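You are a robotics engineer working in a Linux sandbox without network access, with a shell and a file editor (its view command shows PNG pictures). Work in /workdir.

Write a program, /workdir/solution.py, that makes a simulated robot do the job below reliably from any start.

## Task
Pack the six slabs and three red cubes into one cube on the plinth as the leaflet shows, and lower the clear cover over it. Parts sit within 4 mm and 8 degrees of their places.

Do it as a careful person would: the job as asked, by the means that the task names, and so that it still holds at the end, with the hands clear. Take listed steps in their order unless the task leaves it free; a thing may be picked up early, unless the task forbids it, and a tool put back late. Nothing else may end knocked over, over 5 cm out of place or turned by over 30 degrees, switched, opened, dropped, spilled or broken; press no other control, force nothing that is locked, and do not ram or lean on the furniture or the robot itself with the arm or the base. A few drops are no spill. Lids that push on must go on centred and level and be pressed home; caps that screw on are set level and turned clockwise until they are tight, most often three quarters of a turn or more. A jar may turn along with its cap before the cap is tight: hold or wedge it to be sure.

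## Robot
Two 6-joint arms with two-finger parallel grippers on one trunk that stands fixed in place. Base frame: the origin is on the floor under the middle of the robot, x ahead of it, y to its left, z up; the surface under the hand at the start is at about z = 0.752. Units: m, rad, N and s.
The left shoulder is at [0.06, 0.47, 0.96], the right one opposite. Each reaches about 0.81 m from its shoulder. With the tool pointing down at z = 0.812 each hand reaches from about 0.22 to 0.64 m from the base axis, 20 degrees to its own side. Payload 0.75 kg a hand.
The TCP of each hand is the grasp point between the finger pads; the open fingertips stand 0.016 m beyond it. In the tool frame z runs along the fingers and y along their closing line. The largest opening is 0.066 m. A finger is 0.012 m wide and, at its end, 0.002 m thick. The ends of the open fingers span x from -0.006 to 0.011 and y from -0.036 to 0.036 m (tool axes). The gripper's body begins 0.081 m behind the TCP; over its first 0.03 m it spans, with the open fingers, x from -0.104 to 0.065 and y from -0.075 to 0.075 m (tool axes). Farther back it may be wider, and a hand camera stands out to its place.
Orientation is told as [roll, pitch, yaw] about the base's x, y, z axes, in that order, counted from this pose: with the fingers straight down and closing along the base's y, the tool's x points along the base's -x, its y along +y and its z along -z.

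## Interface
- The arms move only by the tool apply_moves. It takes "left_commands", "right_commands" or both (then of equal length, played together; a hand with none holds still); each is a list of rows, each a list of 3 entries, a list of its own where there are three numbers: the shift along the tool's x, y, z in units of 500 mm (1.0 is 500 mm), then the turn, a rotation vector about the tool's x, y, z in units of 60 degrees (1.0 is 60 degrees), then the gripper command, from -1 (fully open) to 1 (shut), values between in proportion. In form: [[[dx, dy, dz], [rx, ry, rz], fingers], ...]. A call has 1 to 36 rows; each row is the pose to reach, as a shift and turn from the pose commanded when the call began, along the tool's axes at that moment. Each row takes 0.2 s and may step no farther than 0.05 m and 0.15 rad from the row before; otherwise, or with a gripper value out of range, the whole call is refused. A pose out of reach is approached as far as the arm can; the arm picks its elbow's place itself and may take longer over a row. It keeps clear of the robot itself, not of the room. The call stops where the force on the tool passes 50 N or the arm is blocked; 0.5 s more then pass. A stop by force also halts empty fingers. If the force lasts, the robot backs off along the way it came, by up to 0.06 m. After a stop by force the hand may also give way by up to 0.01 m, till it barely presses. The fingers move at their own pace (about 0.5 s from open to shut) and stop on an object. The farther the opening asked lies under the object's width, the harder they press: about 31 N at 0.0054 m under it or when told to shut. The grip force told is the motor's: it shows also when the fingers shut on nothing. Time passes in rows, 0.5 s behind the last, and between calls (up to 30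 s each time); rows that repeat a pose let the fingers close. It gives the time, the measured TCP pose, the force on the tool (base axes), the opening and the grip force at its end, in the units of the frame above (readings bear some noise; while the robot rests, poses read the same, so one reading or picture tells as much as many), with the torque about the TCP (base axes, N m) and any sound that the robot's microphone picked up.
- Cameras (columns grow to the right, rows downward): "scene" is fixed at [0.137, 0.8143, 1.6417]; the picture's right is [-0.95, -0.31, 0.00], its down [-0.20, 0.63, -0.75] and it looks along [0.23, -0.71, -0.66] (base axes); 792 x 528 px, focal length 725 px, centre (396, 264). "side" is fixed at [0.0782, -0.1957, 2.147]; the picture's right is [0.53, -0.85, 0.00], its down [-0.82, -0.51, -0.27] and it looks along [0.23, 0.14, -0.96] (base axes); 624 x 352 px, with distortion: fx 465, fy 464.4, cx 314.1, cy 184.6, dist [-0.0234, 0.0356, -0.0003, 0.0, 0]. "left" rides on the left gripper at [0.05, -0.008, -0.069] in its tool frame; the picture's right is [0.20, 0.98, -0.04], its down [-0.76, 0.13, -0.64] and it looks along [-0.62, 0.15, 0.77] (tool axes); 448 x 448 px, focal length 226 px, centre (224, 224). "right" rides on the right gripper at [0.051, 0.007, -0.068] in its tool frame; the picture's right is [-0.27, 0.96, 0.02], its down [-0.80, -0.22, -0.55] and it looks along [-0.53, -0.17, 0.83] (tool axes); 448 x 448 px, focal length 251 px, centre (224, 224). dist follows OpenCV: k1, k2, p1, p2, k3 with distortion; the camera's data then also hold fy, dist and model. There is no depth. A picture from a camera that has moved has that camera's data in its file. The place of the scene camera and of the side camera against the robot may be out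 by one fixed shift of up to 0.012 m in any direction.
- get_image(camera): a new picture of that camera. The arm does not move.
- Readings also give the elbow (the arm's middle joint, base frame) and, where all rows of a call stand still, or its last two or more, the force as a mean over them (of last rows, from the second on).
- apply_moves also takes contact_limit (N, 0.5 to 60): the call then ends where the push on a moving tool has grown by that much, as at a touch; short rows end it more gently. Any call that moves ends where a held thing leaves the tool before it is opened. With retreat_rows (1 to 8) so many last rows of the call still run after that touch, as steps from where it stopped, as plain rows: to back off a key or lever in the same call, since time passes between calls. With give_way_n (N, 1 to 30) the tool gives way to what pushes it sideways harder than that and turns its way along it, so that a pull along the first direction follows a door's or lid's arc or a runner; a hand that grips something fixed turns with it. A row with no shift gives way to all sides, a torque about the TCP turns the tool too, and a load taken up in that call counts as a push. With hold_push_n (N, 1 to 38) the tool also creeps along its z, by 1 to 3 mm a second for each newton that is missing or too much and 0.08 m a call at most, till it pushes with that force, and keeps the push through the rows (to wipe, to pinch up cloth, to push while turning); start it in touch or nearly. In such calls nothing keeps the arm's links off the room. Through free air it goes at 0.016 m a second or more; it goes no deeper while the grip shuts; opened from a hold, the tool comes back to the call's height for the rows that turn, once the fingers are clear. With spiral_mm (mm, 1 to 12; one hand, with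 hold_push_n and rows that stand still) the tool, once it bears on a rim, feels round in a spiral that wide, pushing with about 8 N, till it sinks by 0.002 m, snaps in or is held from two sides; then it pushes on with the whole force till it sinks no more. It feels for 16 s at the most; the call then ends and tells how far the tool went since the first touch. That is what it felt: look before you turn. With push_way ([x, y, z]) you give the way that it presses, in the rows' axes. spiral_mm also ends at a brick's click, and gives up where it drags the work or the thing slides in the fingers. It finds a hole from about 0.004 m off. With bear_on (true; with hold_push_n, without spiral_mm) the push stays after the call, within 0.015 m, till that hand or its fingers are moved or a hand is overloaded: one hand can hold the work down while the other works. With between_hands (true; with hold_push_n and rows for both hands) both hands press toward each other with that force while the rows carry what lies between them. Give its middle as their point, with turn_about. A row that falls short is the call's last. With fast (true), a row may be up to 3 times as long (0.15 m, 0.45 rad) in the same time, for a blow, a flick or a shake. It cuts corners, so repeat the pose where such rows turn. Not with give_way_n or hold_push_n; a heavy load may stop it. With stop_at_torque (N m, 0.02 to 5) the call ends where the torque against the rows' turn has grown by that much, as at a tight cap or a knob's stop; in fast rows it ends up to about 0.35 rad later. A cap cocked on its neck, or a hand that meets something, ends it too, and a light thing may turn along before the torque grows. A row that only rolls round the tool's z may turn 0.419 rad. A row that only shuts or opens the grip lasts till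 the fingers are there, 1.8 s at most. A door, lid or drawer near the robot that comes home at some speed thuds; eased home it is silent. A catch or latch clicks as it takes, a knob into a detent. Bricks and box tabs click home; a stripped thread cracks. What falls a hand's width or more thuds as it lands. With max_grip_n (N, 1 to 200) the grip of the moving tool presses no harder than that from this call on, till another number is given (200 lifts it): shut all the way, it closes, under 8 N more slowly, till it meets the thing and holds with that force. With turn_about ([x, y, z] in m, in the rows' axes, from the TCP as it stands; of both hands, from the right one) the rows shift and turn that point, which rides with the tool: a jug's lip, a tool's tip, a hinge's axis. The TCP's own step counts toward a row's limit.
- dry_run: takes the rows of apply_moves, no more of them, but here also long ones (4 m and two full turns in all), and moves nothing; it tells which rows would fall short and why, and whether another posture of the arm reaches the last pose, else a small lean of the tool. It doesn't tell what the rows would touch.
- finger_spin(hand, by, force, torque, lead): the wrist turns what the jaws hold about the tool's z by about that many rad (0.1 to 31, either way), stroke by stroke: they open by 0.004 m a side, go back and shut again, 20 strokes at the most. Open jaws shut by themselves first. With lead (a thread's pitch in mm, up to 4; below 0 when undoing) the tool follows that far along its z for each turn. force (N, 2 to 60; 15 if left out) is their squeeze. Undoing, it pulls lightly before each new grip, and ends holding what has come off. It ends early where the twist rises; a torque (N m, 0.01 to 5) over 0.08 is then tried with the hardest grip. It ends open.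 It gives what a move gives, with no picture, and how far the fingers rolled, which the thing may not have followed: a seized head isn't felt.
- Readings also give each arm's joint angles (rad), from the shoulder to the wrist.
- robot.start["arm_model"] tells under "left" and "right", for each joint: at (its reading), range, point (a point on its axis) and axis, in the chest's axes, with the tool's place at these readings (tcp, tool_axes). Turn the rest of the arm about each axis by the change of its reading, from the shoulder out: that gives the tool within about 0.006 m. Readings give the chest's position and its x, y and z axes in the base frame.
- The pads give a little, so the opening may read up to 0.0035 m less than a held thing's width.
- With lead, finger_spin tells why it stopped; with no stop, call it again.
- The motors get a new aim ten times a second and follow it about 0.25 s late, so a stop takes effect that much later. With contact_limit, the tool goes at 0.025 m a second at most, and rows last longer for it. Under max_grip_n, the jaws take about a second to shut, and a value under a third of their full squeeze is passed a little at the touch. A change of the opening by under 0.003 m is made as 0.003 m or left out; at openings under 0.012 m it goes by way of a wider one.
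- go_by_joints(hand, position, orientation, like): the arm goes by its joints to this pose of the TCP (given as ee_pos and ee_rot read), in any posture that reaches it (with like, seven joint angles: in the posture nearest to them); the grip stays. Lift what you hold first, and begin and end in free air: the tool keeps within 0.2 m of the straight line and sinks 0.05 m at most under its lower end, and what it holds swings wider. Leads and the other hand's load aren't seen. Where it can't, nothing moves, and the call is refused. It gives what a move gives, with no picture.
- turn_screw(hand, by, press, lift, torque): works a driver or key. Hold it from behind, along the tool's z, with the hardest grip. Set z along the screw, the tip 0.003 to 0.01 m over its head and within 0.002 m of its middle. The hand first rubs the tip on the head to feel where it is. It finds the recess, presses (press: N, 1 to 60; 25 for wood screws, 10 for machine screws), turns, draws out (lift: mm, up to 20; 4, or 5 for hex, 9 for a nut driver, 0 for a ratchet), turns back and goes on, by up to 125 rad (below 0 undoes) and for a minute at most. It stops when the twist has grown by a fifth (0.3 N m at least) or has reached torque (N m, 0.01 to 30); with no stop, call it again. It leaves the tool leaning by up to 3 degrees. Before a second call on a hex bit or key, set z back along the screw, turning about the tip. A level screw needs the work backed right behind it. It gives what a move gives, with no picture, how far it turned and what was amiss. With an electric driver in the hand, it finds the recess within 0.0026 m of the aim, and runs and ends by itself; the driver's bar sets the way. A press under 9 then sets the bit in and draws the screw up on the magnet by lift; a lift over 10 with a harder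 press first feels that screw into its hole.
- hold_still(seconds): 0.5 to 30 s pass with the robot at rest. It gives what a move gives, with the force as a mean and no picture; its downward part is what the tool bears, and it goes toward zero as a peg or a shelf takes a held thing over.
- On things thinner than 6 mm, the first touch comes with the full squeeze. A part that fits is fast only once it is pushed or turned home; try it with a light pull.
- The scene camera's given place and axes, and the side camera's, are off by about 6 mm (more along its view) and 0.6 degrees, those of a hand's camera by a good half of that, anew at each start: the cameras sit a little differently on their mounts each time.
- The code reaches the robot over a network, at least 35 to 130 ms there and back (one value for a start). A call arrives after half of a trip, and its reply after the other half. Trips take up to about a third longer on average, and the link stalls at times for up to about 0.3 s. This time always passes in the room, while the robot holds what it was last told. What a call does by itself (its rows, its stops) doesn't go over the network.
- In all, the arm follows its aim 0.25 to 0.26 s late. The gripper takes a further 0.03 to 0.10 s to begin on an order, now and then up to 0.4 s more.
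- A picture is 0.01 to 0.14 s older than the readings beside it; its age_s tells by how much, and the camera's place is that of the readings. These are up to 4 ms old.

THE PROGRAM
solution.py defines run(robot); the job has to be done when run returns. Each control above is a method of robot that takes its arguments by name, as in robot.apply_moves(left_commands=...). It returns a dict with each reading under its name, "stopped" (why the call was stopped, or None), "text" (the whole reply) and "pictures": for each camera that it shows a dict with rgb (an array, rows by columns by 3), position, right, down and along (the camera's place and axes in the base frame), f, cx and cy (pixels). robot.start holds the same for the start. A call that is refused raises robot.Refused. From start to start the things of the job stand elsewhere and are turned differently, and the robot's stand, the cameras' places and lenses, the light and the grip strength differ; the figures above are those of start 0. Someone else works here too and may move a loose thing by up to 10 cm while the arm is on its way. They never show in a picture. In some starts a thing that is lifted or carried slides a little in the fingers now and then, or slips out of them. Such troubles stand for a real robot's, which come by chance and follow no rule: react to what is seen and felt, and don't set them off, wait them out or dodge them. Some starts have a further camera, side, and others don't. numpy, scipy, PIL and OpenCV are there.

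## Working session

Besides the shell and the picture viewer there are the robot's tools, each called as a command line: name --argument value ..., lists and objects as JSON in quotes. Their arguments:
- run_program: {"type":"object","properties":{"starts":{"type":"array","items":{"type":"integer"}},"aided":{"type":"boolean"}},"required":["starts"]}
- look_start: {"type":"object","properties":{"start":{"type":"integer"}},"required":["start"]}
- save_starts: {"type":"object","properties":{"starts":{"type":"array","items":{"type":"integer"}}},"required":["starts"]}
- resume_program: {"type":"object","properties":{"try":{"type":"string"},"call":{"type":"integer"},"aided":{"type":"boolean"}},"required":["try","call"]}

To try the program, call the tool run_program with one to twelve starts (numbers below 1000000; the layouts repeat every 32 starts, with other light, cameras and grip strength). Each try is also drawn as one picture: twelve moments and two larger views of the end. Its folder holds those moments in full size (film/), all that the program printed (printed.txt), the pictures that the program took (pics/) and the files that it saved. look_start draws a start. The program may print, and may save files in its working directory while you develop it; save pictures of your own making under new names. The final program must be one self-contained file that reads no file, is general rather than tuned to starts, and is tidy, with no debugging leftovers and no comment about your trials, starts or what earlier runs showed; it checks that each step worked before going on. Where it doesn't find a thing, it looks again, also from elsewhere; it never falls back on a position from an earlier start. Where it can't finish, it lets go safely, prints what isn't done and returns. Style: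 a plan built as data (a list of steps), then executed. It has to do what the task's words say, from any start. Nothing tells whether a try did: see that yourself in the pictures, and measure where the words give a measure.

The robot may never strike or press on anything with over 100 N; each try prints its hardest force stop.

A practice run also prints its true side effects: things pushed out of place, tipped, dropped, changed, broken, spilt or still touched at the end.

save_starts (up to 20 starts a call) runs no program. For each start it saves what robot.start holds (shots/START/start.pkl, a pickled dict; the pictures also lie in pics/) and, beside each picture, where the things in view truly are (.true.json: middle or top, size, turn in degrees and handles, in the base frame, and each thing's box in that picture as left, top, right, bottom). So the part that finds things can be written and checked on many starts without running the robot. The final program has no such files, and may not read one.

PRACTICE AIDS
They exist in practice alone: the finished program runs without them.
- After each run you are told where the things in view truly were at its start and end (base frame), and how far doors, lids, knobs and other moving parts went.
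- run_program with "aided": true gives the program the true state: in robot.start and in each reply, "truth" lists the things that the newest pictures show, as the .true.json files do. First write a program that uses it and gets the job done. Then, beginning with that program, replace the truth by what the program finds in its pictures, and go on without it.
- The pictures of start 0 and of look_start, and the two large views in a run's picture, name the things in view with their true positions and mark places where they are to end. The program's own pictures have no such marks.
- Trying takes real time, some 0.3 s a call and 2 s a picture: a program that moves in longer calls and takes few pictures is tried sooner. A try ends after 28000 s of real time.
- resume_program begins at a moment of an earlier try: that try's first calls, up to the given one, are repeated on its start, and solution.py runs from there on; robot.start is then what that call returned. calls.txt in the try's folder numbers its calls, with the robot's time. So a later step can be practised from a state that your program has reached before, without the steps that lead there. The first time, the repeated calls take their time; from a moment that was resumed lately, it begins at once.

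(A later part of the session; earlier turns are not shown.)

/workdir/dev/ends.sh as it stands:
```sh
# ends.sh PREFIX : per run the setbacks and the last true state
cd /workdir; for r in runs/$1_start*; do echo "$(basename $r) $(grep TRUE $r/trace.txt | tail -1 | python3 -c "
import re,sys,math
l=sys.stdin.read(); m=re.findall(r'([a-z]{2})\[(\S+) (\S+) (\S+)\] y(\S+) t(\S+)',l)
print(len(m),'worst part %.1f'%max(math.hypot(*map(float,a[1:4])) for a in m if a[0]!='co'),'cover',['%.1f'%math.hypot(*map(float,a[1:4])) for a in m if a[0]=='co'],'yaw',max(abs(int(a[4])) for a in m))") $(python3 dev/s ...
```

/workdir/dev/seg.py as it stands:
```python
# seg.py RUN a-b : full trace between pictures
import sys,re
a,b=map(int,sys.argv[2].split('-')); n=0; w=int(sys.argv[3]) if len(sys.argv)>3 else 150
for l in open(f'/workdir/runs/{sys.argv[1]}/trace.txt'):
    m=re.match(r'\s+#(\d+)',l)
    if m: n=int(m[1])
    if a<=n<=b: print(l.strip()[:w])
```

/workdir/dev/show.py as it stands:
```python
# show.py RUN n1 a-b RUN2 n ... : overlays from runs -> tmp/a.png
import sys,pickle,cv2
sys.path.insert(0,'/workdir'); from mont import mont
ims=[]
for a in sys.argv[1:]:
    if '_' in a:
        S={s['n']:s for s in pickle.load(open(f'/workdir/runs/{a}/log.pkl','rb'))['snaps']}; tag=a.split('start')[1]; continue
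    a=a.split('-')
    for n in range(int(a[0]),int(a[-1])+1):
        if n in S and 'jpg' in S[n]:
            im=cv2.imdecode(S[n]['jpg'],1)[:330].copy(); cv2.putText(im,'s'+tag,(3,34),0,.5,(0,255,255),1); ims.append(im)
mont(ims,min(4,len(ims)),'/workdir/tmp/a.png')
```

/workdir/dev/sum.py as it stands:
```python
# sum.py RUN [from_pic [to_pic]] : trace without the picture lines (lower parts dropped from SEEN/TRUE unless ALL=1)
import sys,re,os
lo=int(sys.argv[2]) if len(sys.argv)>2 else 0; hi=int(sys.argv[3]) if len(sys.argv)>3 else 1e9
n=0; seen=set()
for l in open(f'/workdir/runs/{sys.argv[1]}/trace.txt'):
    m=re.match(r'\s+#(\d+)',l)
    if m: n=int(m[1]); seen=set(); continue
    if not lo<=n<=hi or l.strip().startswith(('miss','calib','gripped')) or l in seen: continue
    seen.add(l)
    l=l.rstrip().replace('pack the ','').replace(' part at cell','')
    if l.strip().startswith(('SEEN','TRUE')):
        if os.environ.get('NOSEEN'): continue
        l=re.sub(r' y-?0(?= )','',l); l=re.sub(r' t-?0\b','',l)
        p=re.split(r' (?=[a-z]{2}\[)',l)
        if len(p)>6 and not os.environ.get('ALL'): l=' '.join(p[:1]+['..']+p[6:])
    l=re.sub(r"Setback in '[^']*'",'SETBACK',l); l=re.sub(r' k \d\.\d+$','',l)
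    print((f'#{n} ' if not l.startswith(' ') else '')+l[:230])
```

run_program --starts '[33,35,36,42,46,47,66,69,71,75,76,77]' --aided true

```text
start 33: the program ran to its end; ended at 1407 s after 958 calls; force stops 0; side effects: none; picture: runs/015_start33/film.png
truly, at the start (base frame, m): cube puzzle plinth middle [0.482, -0.02, 0.761], turned 168.0 degrees; cream slab middle [0.437, -0.171, 0.772], turned -108.0 degrees; red cube middle [0.417, 0.141, 0.772], turned 27.0 degrees; red cube middle [0.392, 0.18, 0.761], turned -53.0 degrees; green slab middle [0.448, 0.209, 0.784], turned -40.0 degrees; blue slab middle [0.581, 0.243, 0.784], turned -143.0 degrees; cream slab middle [0.368, -0.281, 0.767], turned 137.0 degrees; green slab middle [0.551, 0.199, 0.784], turned 154.0 degrees; blue slab middle [0.502, 0.175, 0.784], turned -95.0 degrees; red cube middle [0.487, 0.105, 0.772], turned -83.0 degrees; clear cover middle [0.505, -0.207, 0.809], turned -109.0 degrees; purple parts board middle [0.503, 0.175, 0.755], turned -99.0 degrees; ell-shaped cube piece middle [0.454, 0.342, 0.769], turned -116.0 degrees; purple parts board middle [0.487, -0.207, 0.755], turned -112.0 degrees; left-screw cube piece middle [0.547, 0.322, 0.768], turned 117.0 degrees; small corner cube piece middle [0.445, 0.427, 0.759], turned -122.0 degrees
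truly, at the end (base frame, m): cube puzzle plinth middle [0.364, 0.003, 0.761], turned 167.0 degrees; cream slab middle [0.372, -0.012, 0.78], turned 167.0 degrees; red cube middle [0.369, 0.029, 0.782], turned 167.0 degrees; red cube middle [0.431, 0.086, 0.767], turned 68.0 degrees; green slab middle [0.283, -0.072, 0.772], turned -16.0 degrees; blue slab middle [0.344, 0.02, 0.792], turned 168.0 degrees; cream slab middle [0.356, 0.03, 0.826], turned -10.0 degrees; green slab middle [0.393, 0.074, 0.772], turned -23.0 degrees; blue slab middle [0.388, -0.002, 0.815], turned -15.0 degrees; red cube middle [0.336, -0.015, 0.78], turned 77.0 degrees; clear cover middle [0.276, -0.153, 0.798], turned 90.0 degrees; purple parts board middle [0.503, 0.175, 0.755], turned -99.0 degrees; cherry puzzle frame middle [0.511, -0.398, 0.784], turned -9.0 degrees; purple parts board middle [0.487, -0.207, 0.755], turned -112.0 degrees; code card middle [0.439, -0.556, 0.75], turned -84.0 degrees; upper cherry bar middle [0.511, -0.402, 0.773], turned 36.0 degrees
done 331 RuntimeError: dev cut

start 35: the program ran to its end; ended at 879 s after 651 calls; force stops 0; side effects: none; picture: runs/015_start35/film.png
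truly, at the start (base frame, m): cube puzzle plinth middle [0.408, -0.04, 0.754], turned -165.0 degrees; cream slab middle [0.432, -0.18, 0.765], turned 8.0 degrees; red cube middle [0.467, 0.057, 0.759], turned 151.0 degrees; red cube middle [0.427, 0.2, 0.765], turned 101.0 degrees; green slab middle [0.486, 0.16, 0.777], turned -165.0 degrees; blue slab middle [0.478, 0.215, 0.777], turned 15.0 degrees; cream slab middle [0.406, -0.259, 0.765], turned -58.0 degrees; green slab middle [0.582, 0.136, 0.777], turned 151.0 degrees; blue slab middle [0.561, 0.212, 0.777], turned -119.0 degrees; red cube middle [0.526, 0.119, 0.765], turned -152.0 degrees; clear cover middle [0.539, -0.259, 0.805], turned 39.0 degrees; purple parts board middle [0.475, -0.223, 0.747], turned -94.0 degrees; purple parts board middle [0.506, 0.161, 0.747], turned -88.0 degrees; ell-shaped cube piece middle [0.464, 0.307, 0.751], turned -85.0 degrees; cherry puzzle frame middle [0.547, -0.424, 0.778], turned -7.0 degrees; upper cherry bar middle [0.547, -0.428, 0.766], turned 38.0 degrees
truly, at the end (base frame, m): cube puzzle plinth middle [0.383, -0.023, 0.754], turned -167.0 degrees; cream slab middle [0.37, -0.014, 0.825], turned 103.0 degrees; red cube middle [0.384, -0.023, 0.8], turned 13.0 degrees; red cube middle [0.366, -0.053, 0.775], turned -77.0 degrees; green slab middle [0.391, 0.004, 0.787], turned -167.0 degrees; blue slab middle [0.357, -0.017, 0.787], turned -167.0 degrees; cream slab middle [0.399, -0.032, 0.775], turned 13.0 degrees; green slab middle [0.378, -0.051, 0.812], turned -167.0 degrees; blue slab middle [0.412, -0.03, 0.812], turned 13.0 degrees; red cube middle [0.403, 0.007, 0.825], turned 13.0 degrees; clear cover middle [0.383, -0.023, 0.819], turned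 -77.0 degrees; small corner cube piece middle [0.442, 0.385, 0.751], turned -83.0 degrees; zigzag cube piece middle [0.458, 0.481, 0.751], turned -99.0 degrees; ell-shaped cube piece middle [0.464, 0.307, 0.751], turned -85.0 degrees; cherry puzzle frame middle [0.547, -0.424, 0.778], turned -7.0 degrees; upper cherry bar middle [0.547, -0.428, 0.766], turned 38.0 degrees
done 229 The cube is packed and covered.

start 36: the program ran to its end; ended at 808 s after 604 calls; force stops 0; side effects: none; picture: runs/015_start36/film.png
truly, at the start (base frame, m): cube puzzle plinth middle [0.454, 0.068, 0.755], turned 67.0 degrees; cream slab middle [0.422, -0.088, 0.765], turned 50.0 degrees; red cube middle [0.553, 0.284, 0.765], turned 8.0 degrees; red cube middle [0.492, 0.312, 0.765], turned 74.0 degrees; green slab middle [0.595, 0.271, 0.777], turned 105.0 degrees; blue slab middle [0.415, 0.254, 0.777], turned -3.0 degrees; cream slab middle [0.467, -0.157, 0.765], turned -117.0 degrees; green slab middle [0.596, 0.182, 0.777], turned -75.0 degrees; blue slab middle [0.509, 0.261, 0.777], turned -170.0 degrees; red cube middle [0.415, 0.199, 0.765], turned -65.0 degrees; clear cover middle [0.566, -0.164, 0.803], turned 97.0 degrees; purple parts board middle [0.519, -0.134, 0.748], turned -88.0 degrees; purple parts board middle [0.51, 0.239, 0.748], turned -103.0 degrees; ell-shaped cube piece middle [0.454, 0.403, 0.754], turned -58.0 degrees; left-screw cube piece middle [0.549, 0.366, 0.765], turned 22.0 degrees; cherry puzzle frame middle [0.574, -0.328, 0.779], turned -4.0 degrees
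truly, at the end (base frame, m): cube puzzle plinth middle [0.417, 0.066, 0.755], turned 72.0 degrees; cream slab middle [0.425, 0.052, 0.774], turned -107.0 degrees; red cube middle [0.419, 0.066, 0.798], turned 163.0 degrees; red cube middle [0.449, 0.081, 0.821], turned -107.0 degrees; green slab middle [0.436, 0.085, 0.786], turned -17.0 degrees; blue slab middle [0.439, 0.048, 0.809], turned -17.0 degrees; cream slab middle [0.412, 0.08, 0.821], turned -17.0 degrees; green slab middle [0.402, 0.047, 0.809], turned 163.0 degrees; blue slab middle [0.399, 0.084, 0.786], turned -17.0 degrees; red cube middle [0.389, 0.051, 0.774], turned -17.0 degrees; clear cover middle [0.42, 0.068, 0.816], turned 73.0 degrees; small corner cube piece middle [0.421, 0.485, 0.754], turned -70.0 degrees; ell-shaped cube piece middle [0.454, 0.403, 0.754], turned -58.0 degrees; zigzag cube piece middle [0.433, 0.577, 0.754], turned -104.0 degrees; code card middle [0.515, -0.491, 0.745], turned -80.0 degrees; left-screw cube piece middle [0.549, 0.366, 0.765], turned 22.0 degrees
truly, parts that move: timer dial turns from 0 (shut) to 355 (open) degrees: 0 at the start, 0 to 0 on the way, 0 at the end
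done 209 The cube is packed and covered.

start 42: the program ran to its end; ended at 1153 s after 913 calls; force stops 0; side effects: none; picture: runs/015_start42/film.png
truly, at the start (base frame, m): cube puzzle plinth middle [0.442, -0.015, 0.763], turned -48.0 degrees; cream slab middle [0.428, -0.148, 0.774], turned -179.0 degrees; red cube middle [0.461, 0.233, 0.774], turned 138.0 degrees; red cube middle [0.43, 0.175, 0.774], turned -75.0 degrees; green slab middle [0.613, 0.197, 0.785], turned -17.0 degrees; blue slab middle [0.538, 0.221, 0.785], turned -145.0 degrees; cream slab middle [0.384, -0.24, 0.769], turned -152.0 degrees; green slab middle [0.5, 0.13, 0.785], turned 43.0 degrees; blue slab middle [0.551, 0.082, 0.785], turned 77.0 degrees; red cube middle [0.585, 0.152, 0.774], turned 147.0 degrees; clear cover middle [0.542, -0.209, 0.81], turned -54.0 degrees; yellow square middle [0.512, 0.69, 0.756], turned -56.0 degrees; purple small triangle middle [0.522, 0.765, 0.756], turned -16.0 degrees; teal small triangle middle [0.502, 0.615, 0.756], turned -86.0 degrees; purple parts board middle [0.509, -0.195, 0.757], turned -92.0 degrees; zigzag cube piece middle [0.502, 0.507, 0.761], turned -128.0 degrees
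truly, at the end (base frame, m): cube puzzle plinth middle [0.416, -0.01, 0.763], turned -37.0 degrees; cream slab middle [0.401, -0.013, 0.827], turned 143.0 degrees; red cube middle [0.421, -0.042, 0.782], turned 53.0 degrees; red cube middle [0.417, -0.01, 0.804], turned 143.0 degrees; green slab middle [0.428, -0.033, 0.816], turned 53.0 degrees; blue slab middle [0.394, -0.022, 0.793], turned 53.0 degrees; cream slab middle [0.433, -0.007, 0.782], turned -37.0 degrees; green slab middle [0.405, 0.012, 0.793], turned 53.0 degrees; blue slab middle [0.439, 0.001, 0.816], turned 53.0 degrees; red cube middle [0.412, 0.021, 0.827], turned -127.0 degrees; clear cover middle [0.417, -0.01, 0.822], turned -127.0 degrees; cherry puzzle frame middle [0.515, -0.4, 0.788], turned -12.0 degrees; code card middle [0.434, -0.554, 0.753], turned -88.0 degrees; upper cherry bar middle [0.514, -0.404, 0.776], turned 33.0 degrees; lower cherry bar middle [0.514, -0.404, 0.776], turned -57.0 degrees; small corner cube piece middle [0.502, 0.42, 0.761], turned -75.0 degrees
done 316 The cube is packed and covered.

start 46: the program ran to its end; ended at 742 s after 546 calls; force stops 0; side effects: none; picture: runs/015_start46/film.png
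truly, at the start (base frame, m): cube puzzle plinth middle [0.41, 0.03, 0.753], turned 36.0 degrees; cream slab middle [0.452, -0.122, 0.763], turned -107.0 degrees; red cube middle [0.369, 0.186, 0.753], turned 67.0 degrees; red cube middle [0.535, 0.161, 0.763], turned 97.0 degrees; green slab middle [0.533, 0.273, 0.776], turned 91.0 degrees; blue slab middle [0.474, 0.182, 0.776], turned 46.0 degrees; cream slab middle [0.509, -0.205, 0.763], turned 39.0 degrees; green slab middle [0.493, 0.28, 0.776], turned 92.0 degrees; blue slab middle [0.574, 0.2, 0.776], turned 70.0 degrees; red cube middle [0.394, 0.254, 0.763], turned 49.0 degrees; clear cover middle [0.551, -0.092, 0.803], turned -73.0 degrees; purple parts board middle [0.485, 0.232, 0.745], turned -90.0 degrees; ell-shaped cube piece middle [0.418, 0.401, 0.75], turned -68.0 degrees; left-screw cube piece middle [0.498, 0.372, 0.759], turned 26.0 degrees; small corner cube piece middle [0.389, 0.476, 0.759], turned -76.0 degrees; three-way cube piece middle [0.57, 0.401, 0.759], turned -6.0 degrees
truly, at the end (base frame, m): cube puzzle plinth middle [0.379, 0.026, 0.753], turned 39.0 degrees; cream slab middle [0.361, 0.029, 0.824], turned 39.0 degrees; red cube middle [0.382, 0.062, 0.824], turned -51.0 degrees; red cube middle [0.379, 0.028, 0.799], turned -51.0 degrees; green slab middle [0.373, 0.054, 0.786], turned -141.0 degrees; blue slab middle [0.352, 0.021, 0.786], turned -141.0 degrees; cream slab middle [0.396, 0.026, 0.774], turned -51.0 degrees; green slab middle [0.385, 0.0, 0.811], turned 39.0 degrees; blue slab middle [0.406, 0.034, 0.811], turned 39.0 degrees; red cube middle [0.375, -0.008, 0.774], turned -51.0 degrees; clear cover middle [0.38, 0.026, 0.818], turned 39.0 degrees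; small corner cube piece middle [0.389, 0.476, 0.759], turned -76.0 degrees; ell-shaped cube piece middle [0.418, 0.401, 0.75], turned -68.0 degrees; zigzag cube piece middle [0.389, 0.563, 0.75], turned -94.0 degrees; left-screw cube piece middle [0.498, 0.372, 0.759], turned 26.0 degrees; code card middle [0.497, -0.497, 0.741], turned -78.0 degrees
done 187 The cube is packed and covered.

start 47: the program ran to its end; ended at 948 s after 697 calls; force stops 0; side effects: none; picture: runs/015_start47/film.png
truly, at the start (base frame, m): 
truly, at the end (base frame, m): 
truly, parts that move: sliding lid of the secret box slides from 0 (shut) to 71 (open) mm: 0 at the start, 0 to 0 on the way, 0 at the end
done 238 The cube is packed and covered.

start 66: the program ran to its end; ended at 772 s after 574 calls; force stops 0; side effects: none; picture: runs/015_start66/film.png
truly, at the start (base frame, m): cube puzzle plinth middle [0.392, 0.046, 0.769], turned -13.0 degrees; cream slab middle [0.398, -0.078, 0.78], turned 71.0 degrees; red cube middle [0.604, 0.281, 0.78], turned -28.0 degrees; red cube middle [0.386, 0.204, 0.769], turned 17.0 degrees; green slab middle [0.532, 0.211, 0.791], turned 10.0 degrees; blue slab middle [0.454, 0.225, 0.791], turned -22.0 degrees; cream slab middle [0.414, -0.226, 0.78], turned -6.0 degrees; green slab middle [0.602, 0.208, 0.791], turned -127.0 degrees; blue slab middle [0.452, 0.293, 0.791], turned 157.0 degrees; red cube middle [0.427, 0.147, 0.78], turned -172.0 degrees; clear cover middle [0.509, -0.189, 0.817], turned -141.0 degrees; purple parts board middle [0.427, -0.146, 0.763], turned -58.0 degrees; purple parts board middle [0.514, 0.221, 0.763], turned -99.0 degrees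; ell-shaped cube piece middle [0.472, 0.389, 0.768], turned -72.0 degrees; cherry puzzle frame middle [0.503, -0.35, 0.795], turned -11.0 degrees; upper cherry bar middle [0.502, -0.354, 0.782], turned 34.0 degrees
truly, at the end (base frame, m): cube puzzle plinth middle [0.362, 0.033, 0.769], turned -11.0 degrees; cream slab middle [0.372, 0.02, 0.789], turned -11.0 degrees; red cube middle [0.39, 0.052, 0.836], turned -11.0 degrees; red cube middle [0.363, 0.033, 0.813], turned 83.0 degrees; green slab middle [0.379, 0.054, 0.801], turned -11.0 degrees; blue slab middle [0.342, 0.049, 0.801], turned 169.0 degrees; cream slab middle [0.354, 0.047, 0.836], turned -11.0 degrees; green slab middle [0.347, 0.012, 0.824], turned 169.0 degrees; blue slab middle [0.384, 0.017, 0.824], turned 169.0 degrees; red cube middle [0.335, 0.014, 0.789], turned -11.0 degrees; clear cover middle [0.363, 0.033, 0.831], turned 79.0 degrees; small corner cube piece middle [0.452, 0.472, 0.778], turned -135.0 degrees; code card middle [0.424, -0.505, 0.759], turned -87.0 degrees; ell-shaped cube piece middle [0.472, 0.389, 0.768], turned -72.0 degrees; cherry puzzle frame middle [0.503, -0.35, 0.795], turned -11.0 degrees; upper cherry bar middle [0.502, -0.354, 0.782], turned 34.0 degrees
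truly, parts that move: sliding lid of the secret box slides from 0 (shut) to 68 (open) mm: 0 at the start, 0 to 0 on the way, 0 at the end
done 202 The cube is packed and covered.

start 69: the program ran to its end; ended at 945 s after 672 calls; force stops 0; side effects: none; picture: runs/015_start69/film.png
truly, at the start (base frame, m): cube puzzle plinth middle [0.491, -0.054, 0.755], turned -13.0 degrees; cream slab middle [0.387, -0.199, 0.766], turned 81.0 degrees; red cube middle [0.387, 0.15, 0.766], turned -161.0 degrees; red cube middle [0.369, 0.097, 0.766], turned -58.0 degrees; green slab middle [0.553, 0.113, 0.777], turned 53.0 degrees; blue slab middle [0.455, 0.183, 0.777], turned -67.0 degrees; cream slab middle [0.387, -0.29, 0.766], turned 117.0 degrees; green slab middle [0.524, 0.042, 0.777], turned -24.0 degrees; blue slab middle [0.451, 0.123, 0.777], turned 5.0 degrees; red cube middle [0.452, 0.064, 0.766], turned 131.0 degrees; clear cover middle [0.511, -0.191, 0.803], turned 124.0 degrees; purple parts board middle [0.464, -0.239, 0.749], turned -91.0 degrees; purple parts board middle [0.468, 0.116, 0.749], turned -101.0 degrees; ell-shaped cube piece middle [0.42, 0.288, 0.763], turned -98.0 degrees; left-screw cube piece middle [0.492, 0.269, 0.762], turned 161.0 degrees; small corner cube piece middle [0.38, 0.378, 0.753], turned -103.0 degrees
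truly, at the end (base frame, m): cube puzzle plinth middle [0.464, -0.061, 0.755], turned -30.0 degrees; cream slab middle [0.469, -0.076, 0.774], turned -120.0 degrees; red cube middle [0.497, -0.053, 0.819], turned 150.0 degrees; red cube middle [0.467, -0.062, 0.797], turned 60.0 degrees; green slab middle [0.486, -0.046, 0.785], turned -30.0 degrees; blue slab middle [0.45, -0.039, 0.785], turned -30.0 degrees; cream slab middle [0.462, -0.046, 0.819], turned -120.0 degrees; green slab middle [0.446, -0.076, 0.808], turned -30.0 degrees; blue slab middle [0.481, -0.082, 0.808], turned -30.0 degrees; red cube middle [0.434, -0.069, 0.774], turned -30.0 degrees; clear cover middle [0.464, -0.062, 0.814], turned -119.0 degrees; small corner cube piece middle [0.38, 0.378, 0.753], turned -103.0 degrees; ell-shaped cube piece middle [0.42, 0.288, 0.763], turned -98.0 degrees; cherry puzzle frame middle [0.515, -0.445, 0.779], turned -5.0 degrees; upper cherry bar middle [0.515, -0.449, 0.768], turned 40.0 degrees; lower cherry bar middle [0.515, -0.45, 0.768], turned -50.0 degrees
done 221 The cube is packed and covered.

start 71: the program ran to its end; ended at 1041 s after 789 calls; force stops 0; side effects: none; picture: runs/015_start71/film.png
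truly, at the start (base frame, m): cube puzzle plinth middle [0.465, 0.023, 0.756], turned -68.0 degrees; cream slab middle [0.431, -0.14, 0.767], turned 7.0 degrees; red cube middle [0.419, 0.286, 0.767], turned 43.0 degrees; red cube middle [0.449, 0.215, 0.767], turned -66.0 degrees; green slab middle [0.597, 0.279, 0.78], turned 56.0 degrees; blue slab middle [0.595, 0.145, 0.78], turned -179.0 degrees; cream slab middle [0.425, -0.221, 0.767], turned -26.0 degrees; green slab middle [0.499, 0.289, 0.78], turned 90.0 degrees; blue slab middle [0.501, 0.228, 0.78], turned -66.0 degrees; red cube middle [0.582, 0.222, 0.767], turned 50.0 degrees; clear cover middle [0.56, -0.157, 0.808], turned -164.0 degrees; purple parts board middle [0.503, 0.228, 0.748], turned -88.0 degrees; ell-shaped cube piece middle [0.464, 0.391, 0.753], turned -46.0 degrees; left-screw cube piece middle [0.55, 0.358, 0.761], turned 67.0 degrees; small corner cube piece middle [0.439, 0.464, 0.752], turned -80.0 degrees; purple parts board middle [0.505, -0.166, 0.748], turned -72.0 degrees
truly, at the end (base frame, m): cube puzzle plinth middle [0.435, 0.038, 0.756], turned -67.0 degrees; cream slab middle [0.42, 0.044, 0.829], turned 23.0 degrees; red cube middle [0.423, 0.004, 0.777], turned -157.0 degrees; red cube middle [0.436, 0.037, 0.803], turned 113.0 degrees; green slab middle [0.438, 0.066, 0.79], turned 23.0 degrees; blue slab middle [0.465, 0.035, 0.816], turned -157.0 degrees; cream slab middle [0.453, 0.03, 0.777], turned 23.0 degrees; green slab middle [0.435, 0.008, 0.816], turned 23.0 degrees; blue slab middle [0.408, 0.039, 0.79], turned -157.0 degrees; red cube middle [0.45, 0.071, 0.829], turned -67.0 degrees; clear cover middle [0.437, 0.038, 0.823], turned -156.0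 degrees; small corner cube piece middle [0.439, 0.464, 0.752], turned -80.0 degrees; ell-shaped cube piece middle [0.464, 0.391, 0.753], turned -46.0 degrees; zigzag cube piece middle [0.448, 0.547, 0.753], turned -98.0 degrees; code card middle [0.471, -0.518, 0.744], turned -82.0 degrees; cherry puzzle frame middle [0.538, -0.358, 0.779], turned -7.0 degrees
done 278 The cube is packed and covered.

start 75: the program ran to its end; ended at 930 s after 656 calls; force stops 0; side effects: none; picture: runs/015_start75/film.png
truly, at the start (base frame, m): cube puzzle plinth middle [0.506, 0.101, 0.765], turned -178.0 degrees; cream slab middle [0.494, -0.01, 0.775], turned -13.0 degrees; red cube middle [0.548, 0.328, 0.775], turned -160.0 degrees; red cube middle [0.416, 0.39, 0.765], turned 28.0 degrees; green slab middle [0.501, 0.316, 0.787], turned 151.0 degrees; blue slab middle [0.596, 0.242, 0.787], turned 146.0 degrees; cream slab middle [0.404, -0.141, 0.775], turned 11.0 degrees; green slab middle [0.438, 0.306, 0.787], turned -106.0 degrees; blue slab middle [0.587, 0.298, 0.787], turned -25.0 degrees; red cube middle [0.501, 0.222, 0.775], turned 113.0 degrees; clear cover middle [0.548, -0.122, 0.812], turned 164.0 degrees; purple parts board middle [0.513, -0.098, 0.758], turned -107.0 degrees; purple parts board middle [0.514, 0.288, 0.758], turned -103.0 degrees; ell-shaped cube piece middle [0.469, 0.465, 0.764], turned -85.0 degrees; left-screw cube piece middle [0.542, 0.444, 0.772], turned 83.0 degrees; cherry puzzle frame middle [0.547, -0.276, 0.788], turned -7.0 degrees
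truly, at the end (base frame, m): cube puzzle plinth middle [0.482, 0.087, 0.765], turned -173.0 degrees; cream slab middle [0.469, 0.098, 0.83], turned -83.0 degrees; red cube middle [0.502, 0.113, 0.83], turned 7.0 degrees; red cube middle [0.482, 0.088, 0.807], turned -173.0 degrees; green slab middle [0.491, 0.112, 0.796], turned -173.0 degrees; blue slab middle [0.506, 0.079, 0.819], turned -173.0 degrees; cream slab middle [0.495, 0.078, 0.784], turned 7.0 degrees; green slab middle [0.474, 0.063, 0.819], turned 7.0 degrees; blue slab middle [0.458, 0.096, 0.796], turned 7.0 degrees; red cube middle [0.462, 0.062, 0.784], turned -83.0 degrees; clear cover middle [0.48, 0.087, 0.825], turned -173.0 degrees; ell-shaped cube piece middle [0.469, 0.465, 0.764], turned -85.0 degrees; small corner cube piece middle [0.437, 0.546, 0.764], turned -73.0 degrees; code card middle [0.48, -0.437, 0.754], turned -82.0 degrees; timer dial middle [0.485, -0.587, 0.801], turned to 0.0 degrees (shut 0.0, open 355.0); timer middle [0.485, -0.587, 0.77], turned -105.0 degrees
truly, parts that move: timer dial turns from 0 (shut) to 355 (open) degrees: 0 at the start, 0 to 0 on the way, 0 at the end; sliding lid of the secret box slides from 0 (shut) to 66 (open) mm: 0 at the start, 0 to 0 on the way, 0 at the end; left code dial turns from 0 (shut) to 135 (open) degrees: -0 at the start, -0 to -0 on the way, -0 at the end
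done 218 The cube is packed and covered.

start 76: the program ran to its end; ended at 1868 s after 1045 calls; force stops 0; side effects: none; picture: runs/015_start76/film.png
truly, at the start (base frame, m): cube puzzle plinth middle [0.404, -0.031, 0.754], turned 2.0 degrees; cream slab middle [0.398, -0.191, 0.765], turned 161.0 degrees; red cube middle [0.427, 0.198, 0.765], turned 37.0 degrees; red cube middle [0.436, 0.14, 0.765], turned -80.0 degrees; green slab middle [0.6, 0.206, 0.776], turned -66.0 degrees; blue slab middle [0.509, 0.213, 0.776], turned 17.0 degrees; cream slab middle [0.367, -0.259, 0.765], turned -120.0 degrees; green slab middle [0.576, 0.137, 0.776], turned -160.0 degrees; blue slab middle [0.488, 0.131, 0.776], turned 83.0 degrees; red cube middle [0.476, 0.092, 0.765], turned 93.0 degrees; clear cover middle [0.517, -0.188, 0.801], turned 152.0 degrees; purple parts board middle [0.46, -0.226, 0.748], turned -104.0 degrees; purple parts board middle [0.492, 0.16, 0.748], turned -105.0 degrees; ell-shaped cube piece middle [0.454, 0.326, 0.753], turned -118.0 degrees; left-screw cube piece middle [0.529, 0.286, 0.762], turned 57.0 degrees; cherry puzzle frame middle [0.471, -0.424, 0.778], turned -12.0 degrees
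truly, at the end (base frame, m): 
done 331 RuntimeError: dev cut

start 77: the program ran to its end; ended at 1188 s after 819 calls; force stops 0; side effects: none; picture: runs/015_start77/film.png
truly, at the start (base frame, m): 
truly, at the end (base frame, m): 
done 270 Not done: push the plinth back to where it stood
```

```bash
cd /workdir && cp -r src src_015; bash dev/ends.sh 015 2>&1 | cut -c1-700; python3 dev/sum.py 015_start33 | cut -c1-260
```

```text
015_start33 9 worst part 2.1 cover [] yaw 1 #116 the part caught on something;#211 the cover caught on something;#249 the work has moved;
015_start35 10 worst part 2.1 cover ['0.6'] yaw 0 #157 the work is not where it was;
015_start36 10 worst part 3.5 cover ['3.6'] yaw 1 
015_start42 10 worst part 1.3 cover ['1.1'] yaw 0 #31 the part caught on something;#49 the part caught on something;#77 the part caught on something;#97 the part caught on something;#106 the red thing is no longer where it was;
015_start46 10 worst part 2.1 cover ['1.0'] yaw 0 
015_start47 10 worst part 2.5 cover ['0.5'] yaw 0 
015_start66 10 worst part 1.4 cover ['1.1'] yaw 4 
015_start69 10 worst part 3.4 cover ['1.0'] yaw 1 
015_start71 10 worst part 2.2 cover ['2.0'] yaw 1 #207 the work is not where it was;
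015_start75 10 worst part 1.2 cover ['2.0'] yaw 0 
015_start76 5 worst part 39.0 cover [] yaw 28 #122 the work is not where it was;#197 a plinth thing is not to be found;#317 a plinth thing is not to be found;
015_start77 10 worst part 1.8 cover ['3.2'] yaw 0 #24 the cream thing is no longer where it was;#56 the work is not where it was;#270 Not done: push the plinth back to where it ;
#0 STEP find the things of the job call 0
#12 STEP draw the plinth into reach call 61
  route [482.1 -15.9] [344.1 20.1] [344.1 20.1]
  grip right plinth [482.1 -15.9 761.9] lean 10 -10 w [18.1 32.1] cost 0.1
#25 STEP cream (1, 0, 0) call 96
  grip right cream [438.6 -166.7 772.8] lean 0 0 w [46.3 60.3] cost 0.0
  SEEN [356.4 14.1] cr[-0.2 0.5 0.6]
  TRUE [356.0 10.0] cr[0.5 0.2 -0.4]
#37 STEP red (0, 0, 0) call 129
  grip left red [486.4 109.6 772.9] lean 0 0 w [22.9 36.9] cost 0.3
  SEEN [360.5 12.7] cr[0.3 -0.9 1.0] re[0.8 -1.0 0.0] y1
  TRUE [359.0 10.0] cr[0.5 -0.9 -0.4] re[0.0 -0.6 -0.4]
#52 STEP red (1, 1, 1) call 171
  grip left red [417.4 143.9 773.8] lean 0 0 w [22.9 36.9] cost 0.0
  SEEN [360.8 12.3] cr[0.4 -1.0 0.9] re[0.7 -1.2 -0.1] y1 re[-1.0 0.6 -0.2] y-1
  TRUE [359.0 10.0] cr[0.5 -1.0 -0.4] re[0.0 -0.6 -0.4] re[-0.2 1.0 -0.7] y-1
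#63 STEP green (1, 2, 0) call 201
  grip left green [551.4 203.0 786.6] lean 0 0 w [46.2 60.2] cost 0.1
  SEEN [360.6 11.2] cr[0.2 -1.4 0.7] re[-1.0 -1.2 0.4] re[-0.6 -1.0 0.1] gr[0.0 -1.3 0.5]
  TRUE [359.0 8.0] cr[0.3 0.0 -0.4] re[-1.2 0.2 -0.4] re[0.0 0.0 -0.6] gr[0.7 -0.9 0.0]
#80 STEP blue (0, 1, 0) call 245
  grip left blue [580.9 247.3 787.4] lean 0 -0 w [46.1 60.1] cost 0.1
  SEEN [365.4 5.5] cr[0.3 -0.3 0.7] re[-0.4 -0.1 0.3] re[0.6 -0.5 0.1] gr[0.1 -0.5 0.4] bl[0.0 -0.3 0.0]
  TRUE [364.0 3.0] cr[0.5 -1.0 -0.4] re[-1.2 0.1 -0.4] re[1.2 -0.7 -0.6] gr[0.7 -0.9 0.0] bl[1.1 -0.3 0.0]
#96 STEP cream (0, 1, 2) call 286
  grip right cream [372.1 -276.7 770.8] lean 5 10 w [46.1 60.1] cost 0.6
  SEEN [365.6 5.8] .. cr[0.6 -0.9 0.8]
  TRUE [364.0 3.0] .. cr[0.9 -0.7 -0.8]
#107 STEP green (0, 0, 1) call 317
  grip left green [447.8 212.2 788.2] lean 18 18 w [46.0 60.0] cost 2.3
#116 SETBACK: the part caught on something
#116 STEP green (0, 0, 1) call 342
  SEEN [365.7 5.7] .. cr[-2.9 -1.9 0.7] y4
  TRUE [364.0 3.0] .. cr[-3.0 -1.7 -0.9] y4
  grip left green [309.6 268.5 777.0] lean 10 -10 w [46.1 60.1] cost 0.5
  SEEN [366.1 6.5] .. cr[-4.2 1.4 0.6] y1 gr[0.6 -0.8 0.0] y1
  TRUE [364.0 3.0] .. cr[-4.1 3.2 -0.9] gr[0.3 1.1 -0.2]
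#140 STEP cream (0, 1, 2) call 408
   shove left cream [ 3.9 -0.9  0. ] -0.6328150029567954 0.015 [ 55.9 -13.4 -81.8]
  SEEN [366.8 6.4] .. cr[-0.0 1.7 0.7] gr[0.3 -0.5 0.3] y1
  TRUE [364.0 3.0] .. cr[1.0 3.4 -0.8] y-1 gr[0.3 1.1 -0.2]
#145 STEP blue (2, 0, 1) call 428
  grip left blue [502.3 178.5 788.1] lean 10 10 w [46.1 60.1] cost 0.4
  SEEN [366.5 6.1] .. cr[-0.4 2.2 0.7] gr[-0.3 -0.1 0.2] y1 bl[0.4 -0.3 0.1]
  TRUE [364.0 3.0] .. cr[0.0 3.1 -0.9] gr[0.3 1.1 -0.2] bl[0.8 0.8 -0.2] y-1
#158 STEP red (2, 2, 2) call 465
  grip left red [392.5 182.8 765.3] lean 10 10 w [22.9 36.9] cost 0.1
  SEEN [366.4 6.2] .. cr[-1.6 2.3 0.8] y1 gr[-0.2 0.0 0.3] y1 bl[0.3 -1.0 0.2] y-1 re[-1.5 1.1 0.5] y2
  TRUE [364.0 3.0] .. cr[-1.0 2.9 -0.8] gr[0.3 1.1 -0.2] bl[1.1 -0.2 -0.2] y-2 re[-0.4 2.6 -0.8] y1
#173 STEP square up the cube call 504
   shove left cream [-0.5 -2.1  0. ] -0.544593343216298 0.015 [-14.3 -62.9 -76.4]
  SEEN [366.7 5.9] .. cr[-1.5 -0.4 0.8] gr[-0.3 0.0 0.3] bl[0.3 -0.8 0.4] y-1 re[-1.8 1.1 0.8] y1
  TRUE [364.0 3.0] .. cr[-0.5 1.0 -0.8] gr[0.3 1.1 -0.2] bl[1.1 -0.2 -0.2] y-2 re[-0.4 2.6 -0.8] y1
#177 STEP lower the cover over the cube call 521
  grip right cover [510.4 -205.1 799.1] lean 10 10 w [22.8 36.8] cost 0.4
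#211 SETBACK: the cover caught on something
#211 STEP square up the cube call 588
  SEEN [367.0 6.2] .. cr[-1.2 1.2 0.9] y1 gr[0.1 0.8 0.4] bl[1.4 0.9 0.5] y-1 re[0.0 8.1 1.1] y2
  TRUE [364.0 3.0] .. cr[-0.5 1.0 -0.8] y1 gr[0.5 0.1 -0.2] bl[1.8 1.0 -0.2] re[0.4 7.9 -0.8] y2
   shove left red [-1.7 -7.7  0. ] -1.9245173490976553 0.015 [-13.9 -62.8 -76.6]
  SEEN [367.2 6.1] .. cr[-1.1 0.6 0.9] y1 gr[0.3 0.2 0.5] bl[1.6 0.3 0.6] re[0.1 -0.3 1.1] y1
  TRUE [364.0 3.0] .. cr[-0.5 1.0 -0.8] y1 gr[0.5 0.1 -0.2] bl[1.8 1.0 -0.2] re[1.0 0.8 -0.8]
#221 STEP lower the cover over the cube call 627
  grip right cover [278.8 -152.0 789.4] lean 10 10 w [22.8 36.8] cost 0.1
#249 SETBACK: the work has moved
#249 STEP lower the cover over the cube call 684
#331 Traceback (most recent call last):
  File "solution.py", line 1863, in run
    try: real_run(Spy(robot))
         ~~~~~~~~^^^^^^^^^^^^
  File "solution.py", line 1772, in run
    step.action(job, *step.details)
    ~~~~~~~~~~~^^^^^^^^^^^^^^^^^^^^
  File "solution.py", line 1661, in lower_cover
    self.find_all()
    ~~~~~~~~~~~~~^^
  File "solution.py", line 1179, in find_all
    if kind != "board" and not self.search(kind):
                               ~~~~~~~~~~~^^^^^^
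  File "solution.py", line 1174, in search
    self.look_at(spot, 0.26, heading * DEG, kind)
    ~~~~~~~~~~~~^^^^^^^^^^^^^^^^^^^^^^^^^^^^^^^^^
  File "solution.py", line 1138, in look_at
    return self.look(sought)
           ~~~~~~~~~^^^^^^^^
  File "solution.py", line 1096, in look
    trace("picture", self, picture)
    ~~~~~^^^^^^^^^^^^^^^^^^^^^^^^^^
  File "solution.py", line 1820, in trace
    if DEV['n'] > 330: raise RuntimeError('dev cut')
                       ^^^^^^^^^^^^^^^^^^^^^^^^^^^^^
#331 RuntimeError: dev cut
#331 
```

```bash
cd /workdir && python3 dev/sum.py 015_start76 | cut -c1-260
```

```text
#0 STEP find the things of the job call 0
#14 STEP draw the plinth into reach call 66
  route [408.0 -32.9] [342.0 15.1] [342.0 15.1]
  grip right plinth [408.0 -32.9 752.1] lean 0 -0 w [17.7 31.7] cost 0.0
#23 STEP cream (1, 0, 0) call 93
  grip right cream [400.1 -193.9 764.4] lean 0 0 w [45.2 59.2] cost 0.0
  SEEN [350.5 11.3] cr[-0.9 -0.8 0.3]
  TRUE [346.0 12.0] cr[-0.4 -0.6 0.0]
#34 STEP red (0, 0, 0) call 126
  grip left red [433.3 196.4 763.8] lean 10 10 w [22.4 36.4] cost 0.4
  SEEN [352.6 10.1] cr[0.3 -0.7 0.7] re[0.8 -0.9 0.2]
  TRUE [347.0 11.0] cr[1.4 -0.8 0.0] re[1.4 0.1 0.0]
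#46 STEP red (1, 1, 1) call 162
  grip left red [482.0 89.2 763.8] lean 0 -0 w [22.4 36.4] cost 0.0
  SEEN [353.1 9.7] cr[0.1 -0.8 0.8] re[0.4 -0.8 0.2] re[-1.1 0.5 -0.1] y-1
  TRUE [347.0 11.0] cr[1.4 -0.8 0.0] re[1.4 0.1 0.0] re[0.0 1.0 -0.7] y-1
#59 STEP green (1, 2, 0) call 197
  grip left green [608.8 201.3 775.3] lean 18 18 w [45.2 59.2] cost 0.5
  SEEN [353.2 8.1] cr[0.2 -0.9 0.8] re[0.6 -0.6 0.4] re[-0.6 -1.2 -0.6] t1 gr[0.2 -0.4 0.4]
  TRUE [348.0 9.0] cr[0.6 -0.6 0.0] re[0.8 -0.2 0.0] re[0.0 -1.0 -0.7] y-1 gr[0.6 0.2 -0.3]
#78 STEP blue (0, 1, 0) call 246
  grip left blue [495.3 128.4 775.6] lean 0 -0 w [45.1 59.1] cost 0.1
  SEEN [355.5 5.0] cr[0.2 -0.3 0.8] re[0.3 -0.2 0.4] re[-0.0 -1.2 -0.4] t1 gr[0.3 -0.4 0.3] bl[0.2 -0.4 -0.0]
  TRUE [350.0 6.0] cr[0.6 -0.6 0.0] re[0.7 -0.3 0.0] re[1.0 -1.0 -0.7] gr[0.6 -0.7 -0.3] bl[0.7 -0.4 -0.3]
#91 STEP cream (0, 1, 2) call 281
  grip right cream [368.1 -261.3 764.4] lean 10 10 w [45.1 59.1] cost 0.4
  SEEN [355.1 4.9] .. cr[0.0 -3.2 0.8]
  TRUE [350.0 6.0] .. cr[0.4 -3.4 -0.4]
#106 STEP green (0, 0, 1) call 321
  grip left green [583.0 132.5 775.8] lean 18 18 w [45.1 59.1] cost 1.0
#122 SETBACK: the work is not where it was
#122 STEP green (0, 0, 1) call 352
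  SEEN [354.0 3.9] cr[0.5 -0.6 0.7] re[0.9 -0.3 0.4] re[0.2 -0.9 -0.4] t1 gr[0.4 -0.8 0.3] bl[0.1 -0.4 -0.0]
  TRUE [349.0 16.0] cr[1.2 0.0 0.1] re[0.9 -0.4 0.1] re[6.8 22.4 -22.7] bl[1.1 -0.5 -0.3] y1 cr[-3.3 -37.2 -11.4] y28
#197 SETBACK: a plinth thing is not to be found
#197 STEP cream (0, 1, 2) call 593
#317 SETBACK: a plinth thing is not to be found
#317 STEP cream (0, 1, 2) call 994
#331 Traceback (most recent call last):
  File "solution.py", line 1863, in run
    try: real_run(Spy(robot))
         ~~~~~~~~^^^^^^^^^^^^
  File "solution.py", line 1769, in run
    job.recover()
    ~~~~~~~~~~~^^
  File "solution.py", line 1734, in recover
    if self.drawn and self.search("plinth") and self.on_plinth():
                      ~~~~~~~~~~~^^^^^^^^^^
  File "solution.py", line 1174, in search
    self.look_at(spot, 0.26, heading * DEG, kind)
    ~~~~~~~~~~~~^^^^^^^^^^^^^^^^^^^^^^^^^^^^^^^^^
  File "solution.py", line 1138, in look_at
    return self.look(sought)
           ~~~~~~~~~^^^^^^^^
  File "solution.py", line 1096, in look
    trace("picture", self, picture)
    ~~~~~^^^^^^^^^^^^^^^^^^^^^^^^^^
  File "solution.py", line 1820, in trace
    if DEV['n'] > 330: raise RuntimeError('dev cut')
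                       ^^^^^^^^^^^^^^^^^^^^^^^^^^^^^
#331 RuntimeError: dev cut
#331 
```

```bash
cd /workdir && python3 dev/seg.py 015_start76 96-127 150; python3 dev/show.py 015_start76 100 103 105 114 116 117 118 119 120 122 124 126
```

```text
#96 c297 r k13 gr4/9 pl3/9 cr5/9 cr6/9 re10/9 bo3/9
miss [0.8 0.4 0.9] [0.3 -1.3 0.1] held [4.6 -0.7 16.4] [16.4 0.1]
#97 c299 r k13 gr4/9 pl3/9 cr5/9 cr6/9 re10/9 bo3/9
miss [-0.2 0.0 -1.3] [0.2 -0.2 -0.3] held [4.4 -0.7 16.6] [16.8 0.1]
#98 c300 r k13 gr4/9 pl3/9 cr5/9 cr6/9 re10/9 bo3/9
miss [-0.2 -0.1 -3.3] [0.2 -0.4 -0.3] held [4.3 -0.7 16.7] [17.1 0.1]
#99 c302 r k13 gr4/9 pl3/9 cr5/9 cr6/9 re10/9 bo3/9
miss [-0.3 -0.5 -3.3] [0.1 -0.4 -0.3] held [4.3 -0.7 16.7] [17.1 0.1]
#100 c304 r k13 gr4/9 pl3/9 cr5/9 cr6/9 re10/9 bo3/9
miss [-0.0 -0.9 -2.4] [0.2 -0.4 -0.4] held [3.9 -0.8 16.8] [17.3 -0.0]
#101 c306 r k13 gr4/9 pl3/9 cr5/9 cr6/9 re10/9 bo3/9
miss [-0.1 -0.8 -2.2] [0.3 -0.5 -0.3] held [3.8 -0.8 16.9] [17.4 -0.1]
#102 c308 r k13 gr4/9 pl3/9 cr5/9 cr6/9 re10/9 bo3/9
miss [0.5 -0.7 -2.2] [0.3 -0.7 -0.3] held [3.8 -0.8 16.9] [17.5 -0.1]
#103 c310 r k13 gr4/9 pl3/9 cr5/9 cr6/9 re10/9 bo3/9
miss [0.2 -0.4 -2.2] [0.4 -0.8 -0.2] held [3.7 -0.8 16.9] [17.5 -0.2]
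#104 c317 r k13 gr4/9 pl4/9 cr7/9 cr10/7 re6/9 re10/9 bo3/9 bo0/9
#105 c319 r k13 gr3/6 gr10/9 pl4/9 cr7/9 cr10/9 re7/9 bo5/9
#106 c321 r k13 bl10/9 gr2/9 gr10/9 pl5/9 co3/9 cr5/9 cr10/9 re7/9 re10/9 bo6/9 bo3/9
SEEN [355.1 4.9] cr[0.5 -0.5 0.7] y-0 t0 re[0.9 -0.2 0.4] y0 t0 re[0.3 -0.9 -0.4] y-0 t1 gr[0.4 -0.8 0.3] y0 t0 bl[0.1 -0.4 -0.0] y-0 t0 cr[0.0 -3.2 0
TRUE [350.0 6.0] cr[0.6 0.4 0.1] y0 t0 re[0.7 -0.3 0.1] y0 t0 re[1.0 -1.0 -0.7] y0 t0 gr[0.6 -0.7 -0.3] y0 t0 bl[0.7 -0.4 -0.3] y0 t0 cr[0.4 -3.4 -0.4
STEP pack the green part at cell (0, 0, 1) call 321 k 0.947
grip left green [583.0 132.5 775.8] lean 18 18 w [45.1 59.1] cost 1.0
#107 c325 l k13 bl10/9 gr10/9 bo6/9
#108 c328 l k13 bl10/9 gr10/7 bo5/8 | AGAIN green 1.00/0.71>0.97/5
miss [-2.0 0.6 0.1] [0.3 0.2 -0.5]
#109 c330 l k13 bl10/9 gr10/9 bo5/9
miss [-1.0 1.1 0.1] [0.2 0.0 -0.5]
#110 c332 l k13 bl10/9 gr8/9 bo4/8
miss [-0.7 -1.9 0.8] [-0.2 0.1 0.1]
#111 c334 l k13 bl10/9 gr9/9 bo4/8
miss [-0.5 1.1 0.1] [-0.2 0.3 0.4]
gripped [45.1 43.9]
#112 c337 l k13 gr6/9 pl2/9 cr1/8 cr3/9 bo0/9
#113 c339 l k13 gr6/9 pl2/9 cr1/7 cr3/9 bo0/0 | gr6/9 pl2/9 cr2/8 cr3/9
miss [-1.2 -1.7 2.2] [0.1 0.1 0.1] held [-2.1 0.1 23.1] [17.6 -0.2]
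#114 c341 l k13 gr6/9 pl2/9 cr2/9 cr2/9 bo0/0 | gr6/9 pl2/9 cr2/9 cr2/9
miss [-0.4 -1.4 2.3] [0.1 -0.0 0.1] held [-2.2 0.1 23.1] [17.7 -0.3]
#115 c343 l k13 gr6/9 pl2/3 cr3/4 bo1/1 | gr6/9 | AGAIN plinth 0.32/0.00>0.00/0
#116 c344 l k13 gr6/9 pl2/2 cr3/5 bo1/1 | gr6/9 cr3/5
miss [-0.1 3.6 0.6] [0.5 0.5 0.4] held [-2.1 0.0 23.1] [17.5 0.2]
#117 c346 l k13 gr6/9 pl2/5 cr3/2 bo1/2 | gr6/9 | AGAIN plinth 0.33/0.00>0.00/0
#118 c347 l k13 gr6/9 pl2/5 cr3/2 bo1/1 | gr6/9 pl2/2 | gr6/9 | AGAIN plinth 0.33/0.00>0.00/0
#119 c348 l k13 gr6/9 pl2/5 cr1/8 cr3/3 bo1/2 | gr6/9 pl2/2 cr1/9 | gr6/9 cr1/9
miss [0.1 1.3 0.8] [-0.1 0.7 1.0] held [-1.9 -0.1 22.7] [17.4 0.5]
#120 c350 l k13 gr6/9 pl1/5 cr0/9 cr5/2 bo2/2 | gr6/9 | AGAIN plinth 0.55/0.00>0.00/0
#121 c351 l k13 gr6/9 pl1/2 cr1/8 cr5/2 bo2/2 | gr6/9 | AGAIN plinth 0.55/0.00>0.00/0
#122 c352 l k13 gr6/9 pl1/2 cr1/8 cr5/2 bo1/1 | gr6/9 | AGAIN plinth 0.55/0.00>0.00/0
Setback in 'pack the green part at cell (0, 0, 1)': the work is not where it was
STEP pack the green part at cell (0, 0, 1) call 352 k 0.947
#123 c356 l k13 gr6/9 pl4/3 bo3/4 | gr6/9
#124 c358 l k13 gr6/9 bo2/5
miss [0.4 -0.5 -0.5] [-0.1 0.1 -0.2] held [-1.8 -0.3 22.5] [17.1 0.2]
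#125 c360 l k13 gr6/9 re5/0 bo1/8 | gr6/9 bo1/8
miss [0.4 0.0 -1.3] [0.1 0.1 -0.0] held [-1.7 -0.3 22.3] [17.2 0.2]
#126 c368 l k13 bl1/0 gr6/0 pl6/5 co4/9 cr4/6 cr10/0 bo1/9 bo6/9 | pl6/5 co4/9 cr4/6 bo1/9 bo6/9 | AGAIN green 0.64/0.00>0.00/0 | AGAIN cream 1.00/0.0
#127 c370 l k13 bl4/9 gr3/3 pl5/4 cr5/6 cr10/2 re5/4 re10/9 bo5/9 bo1/9 | bl4/9 cr5/6 re10/9 bo5/9 bo1/9 | AGAIN green 0.34/0.00>0.00/0 | AGAIN cream 
```

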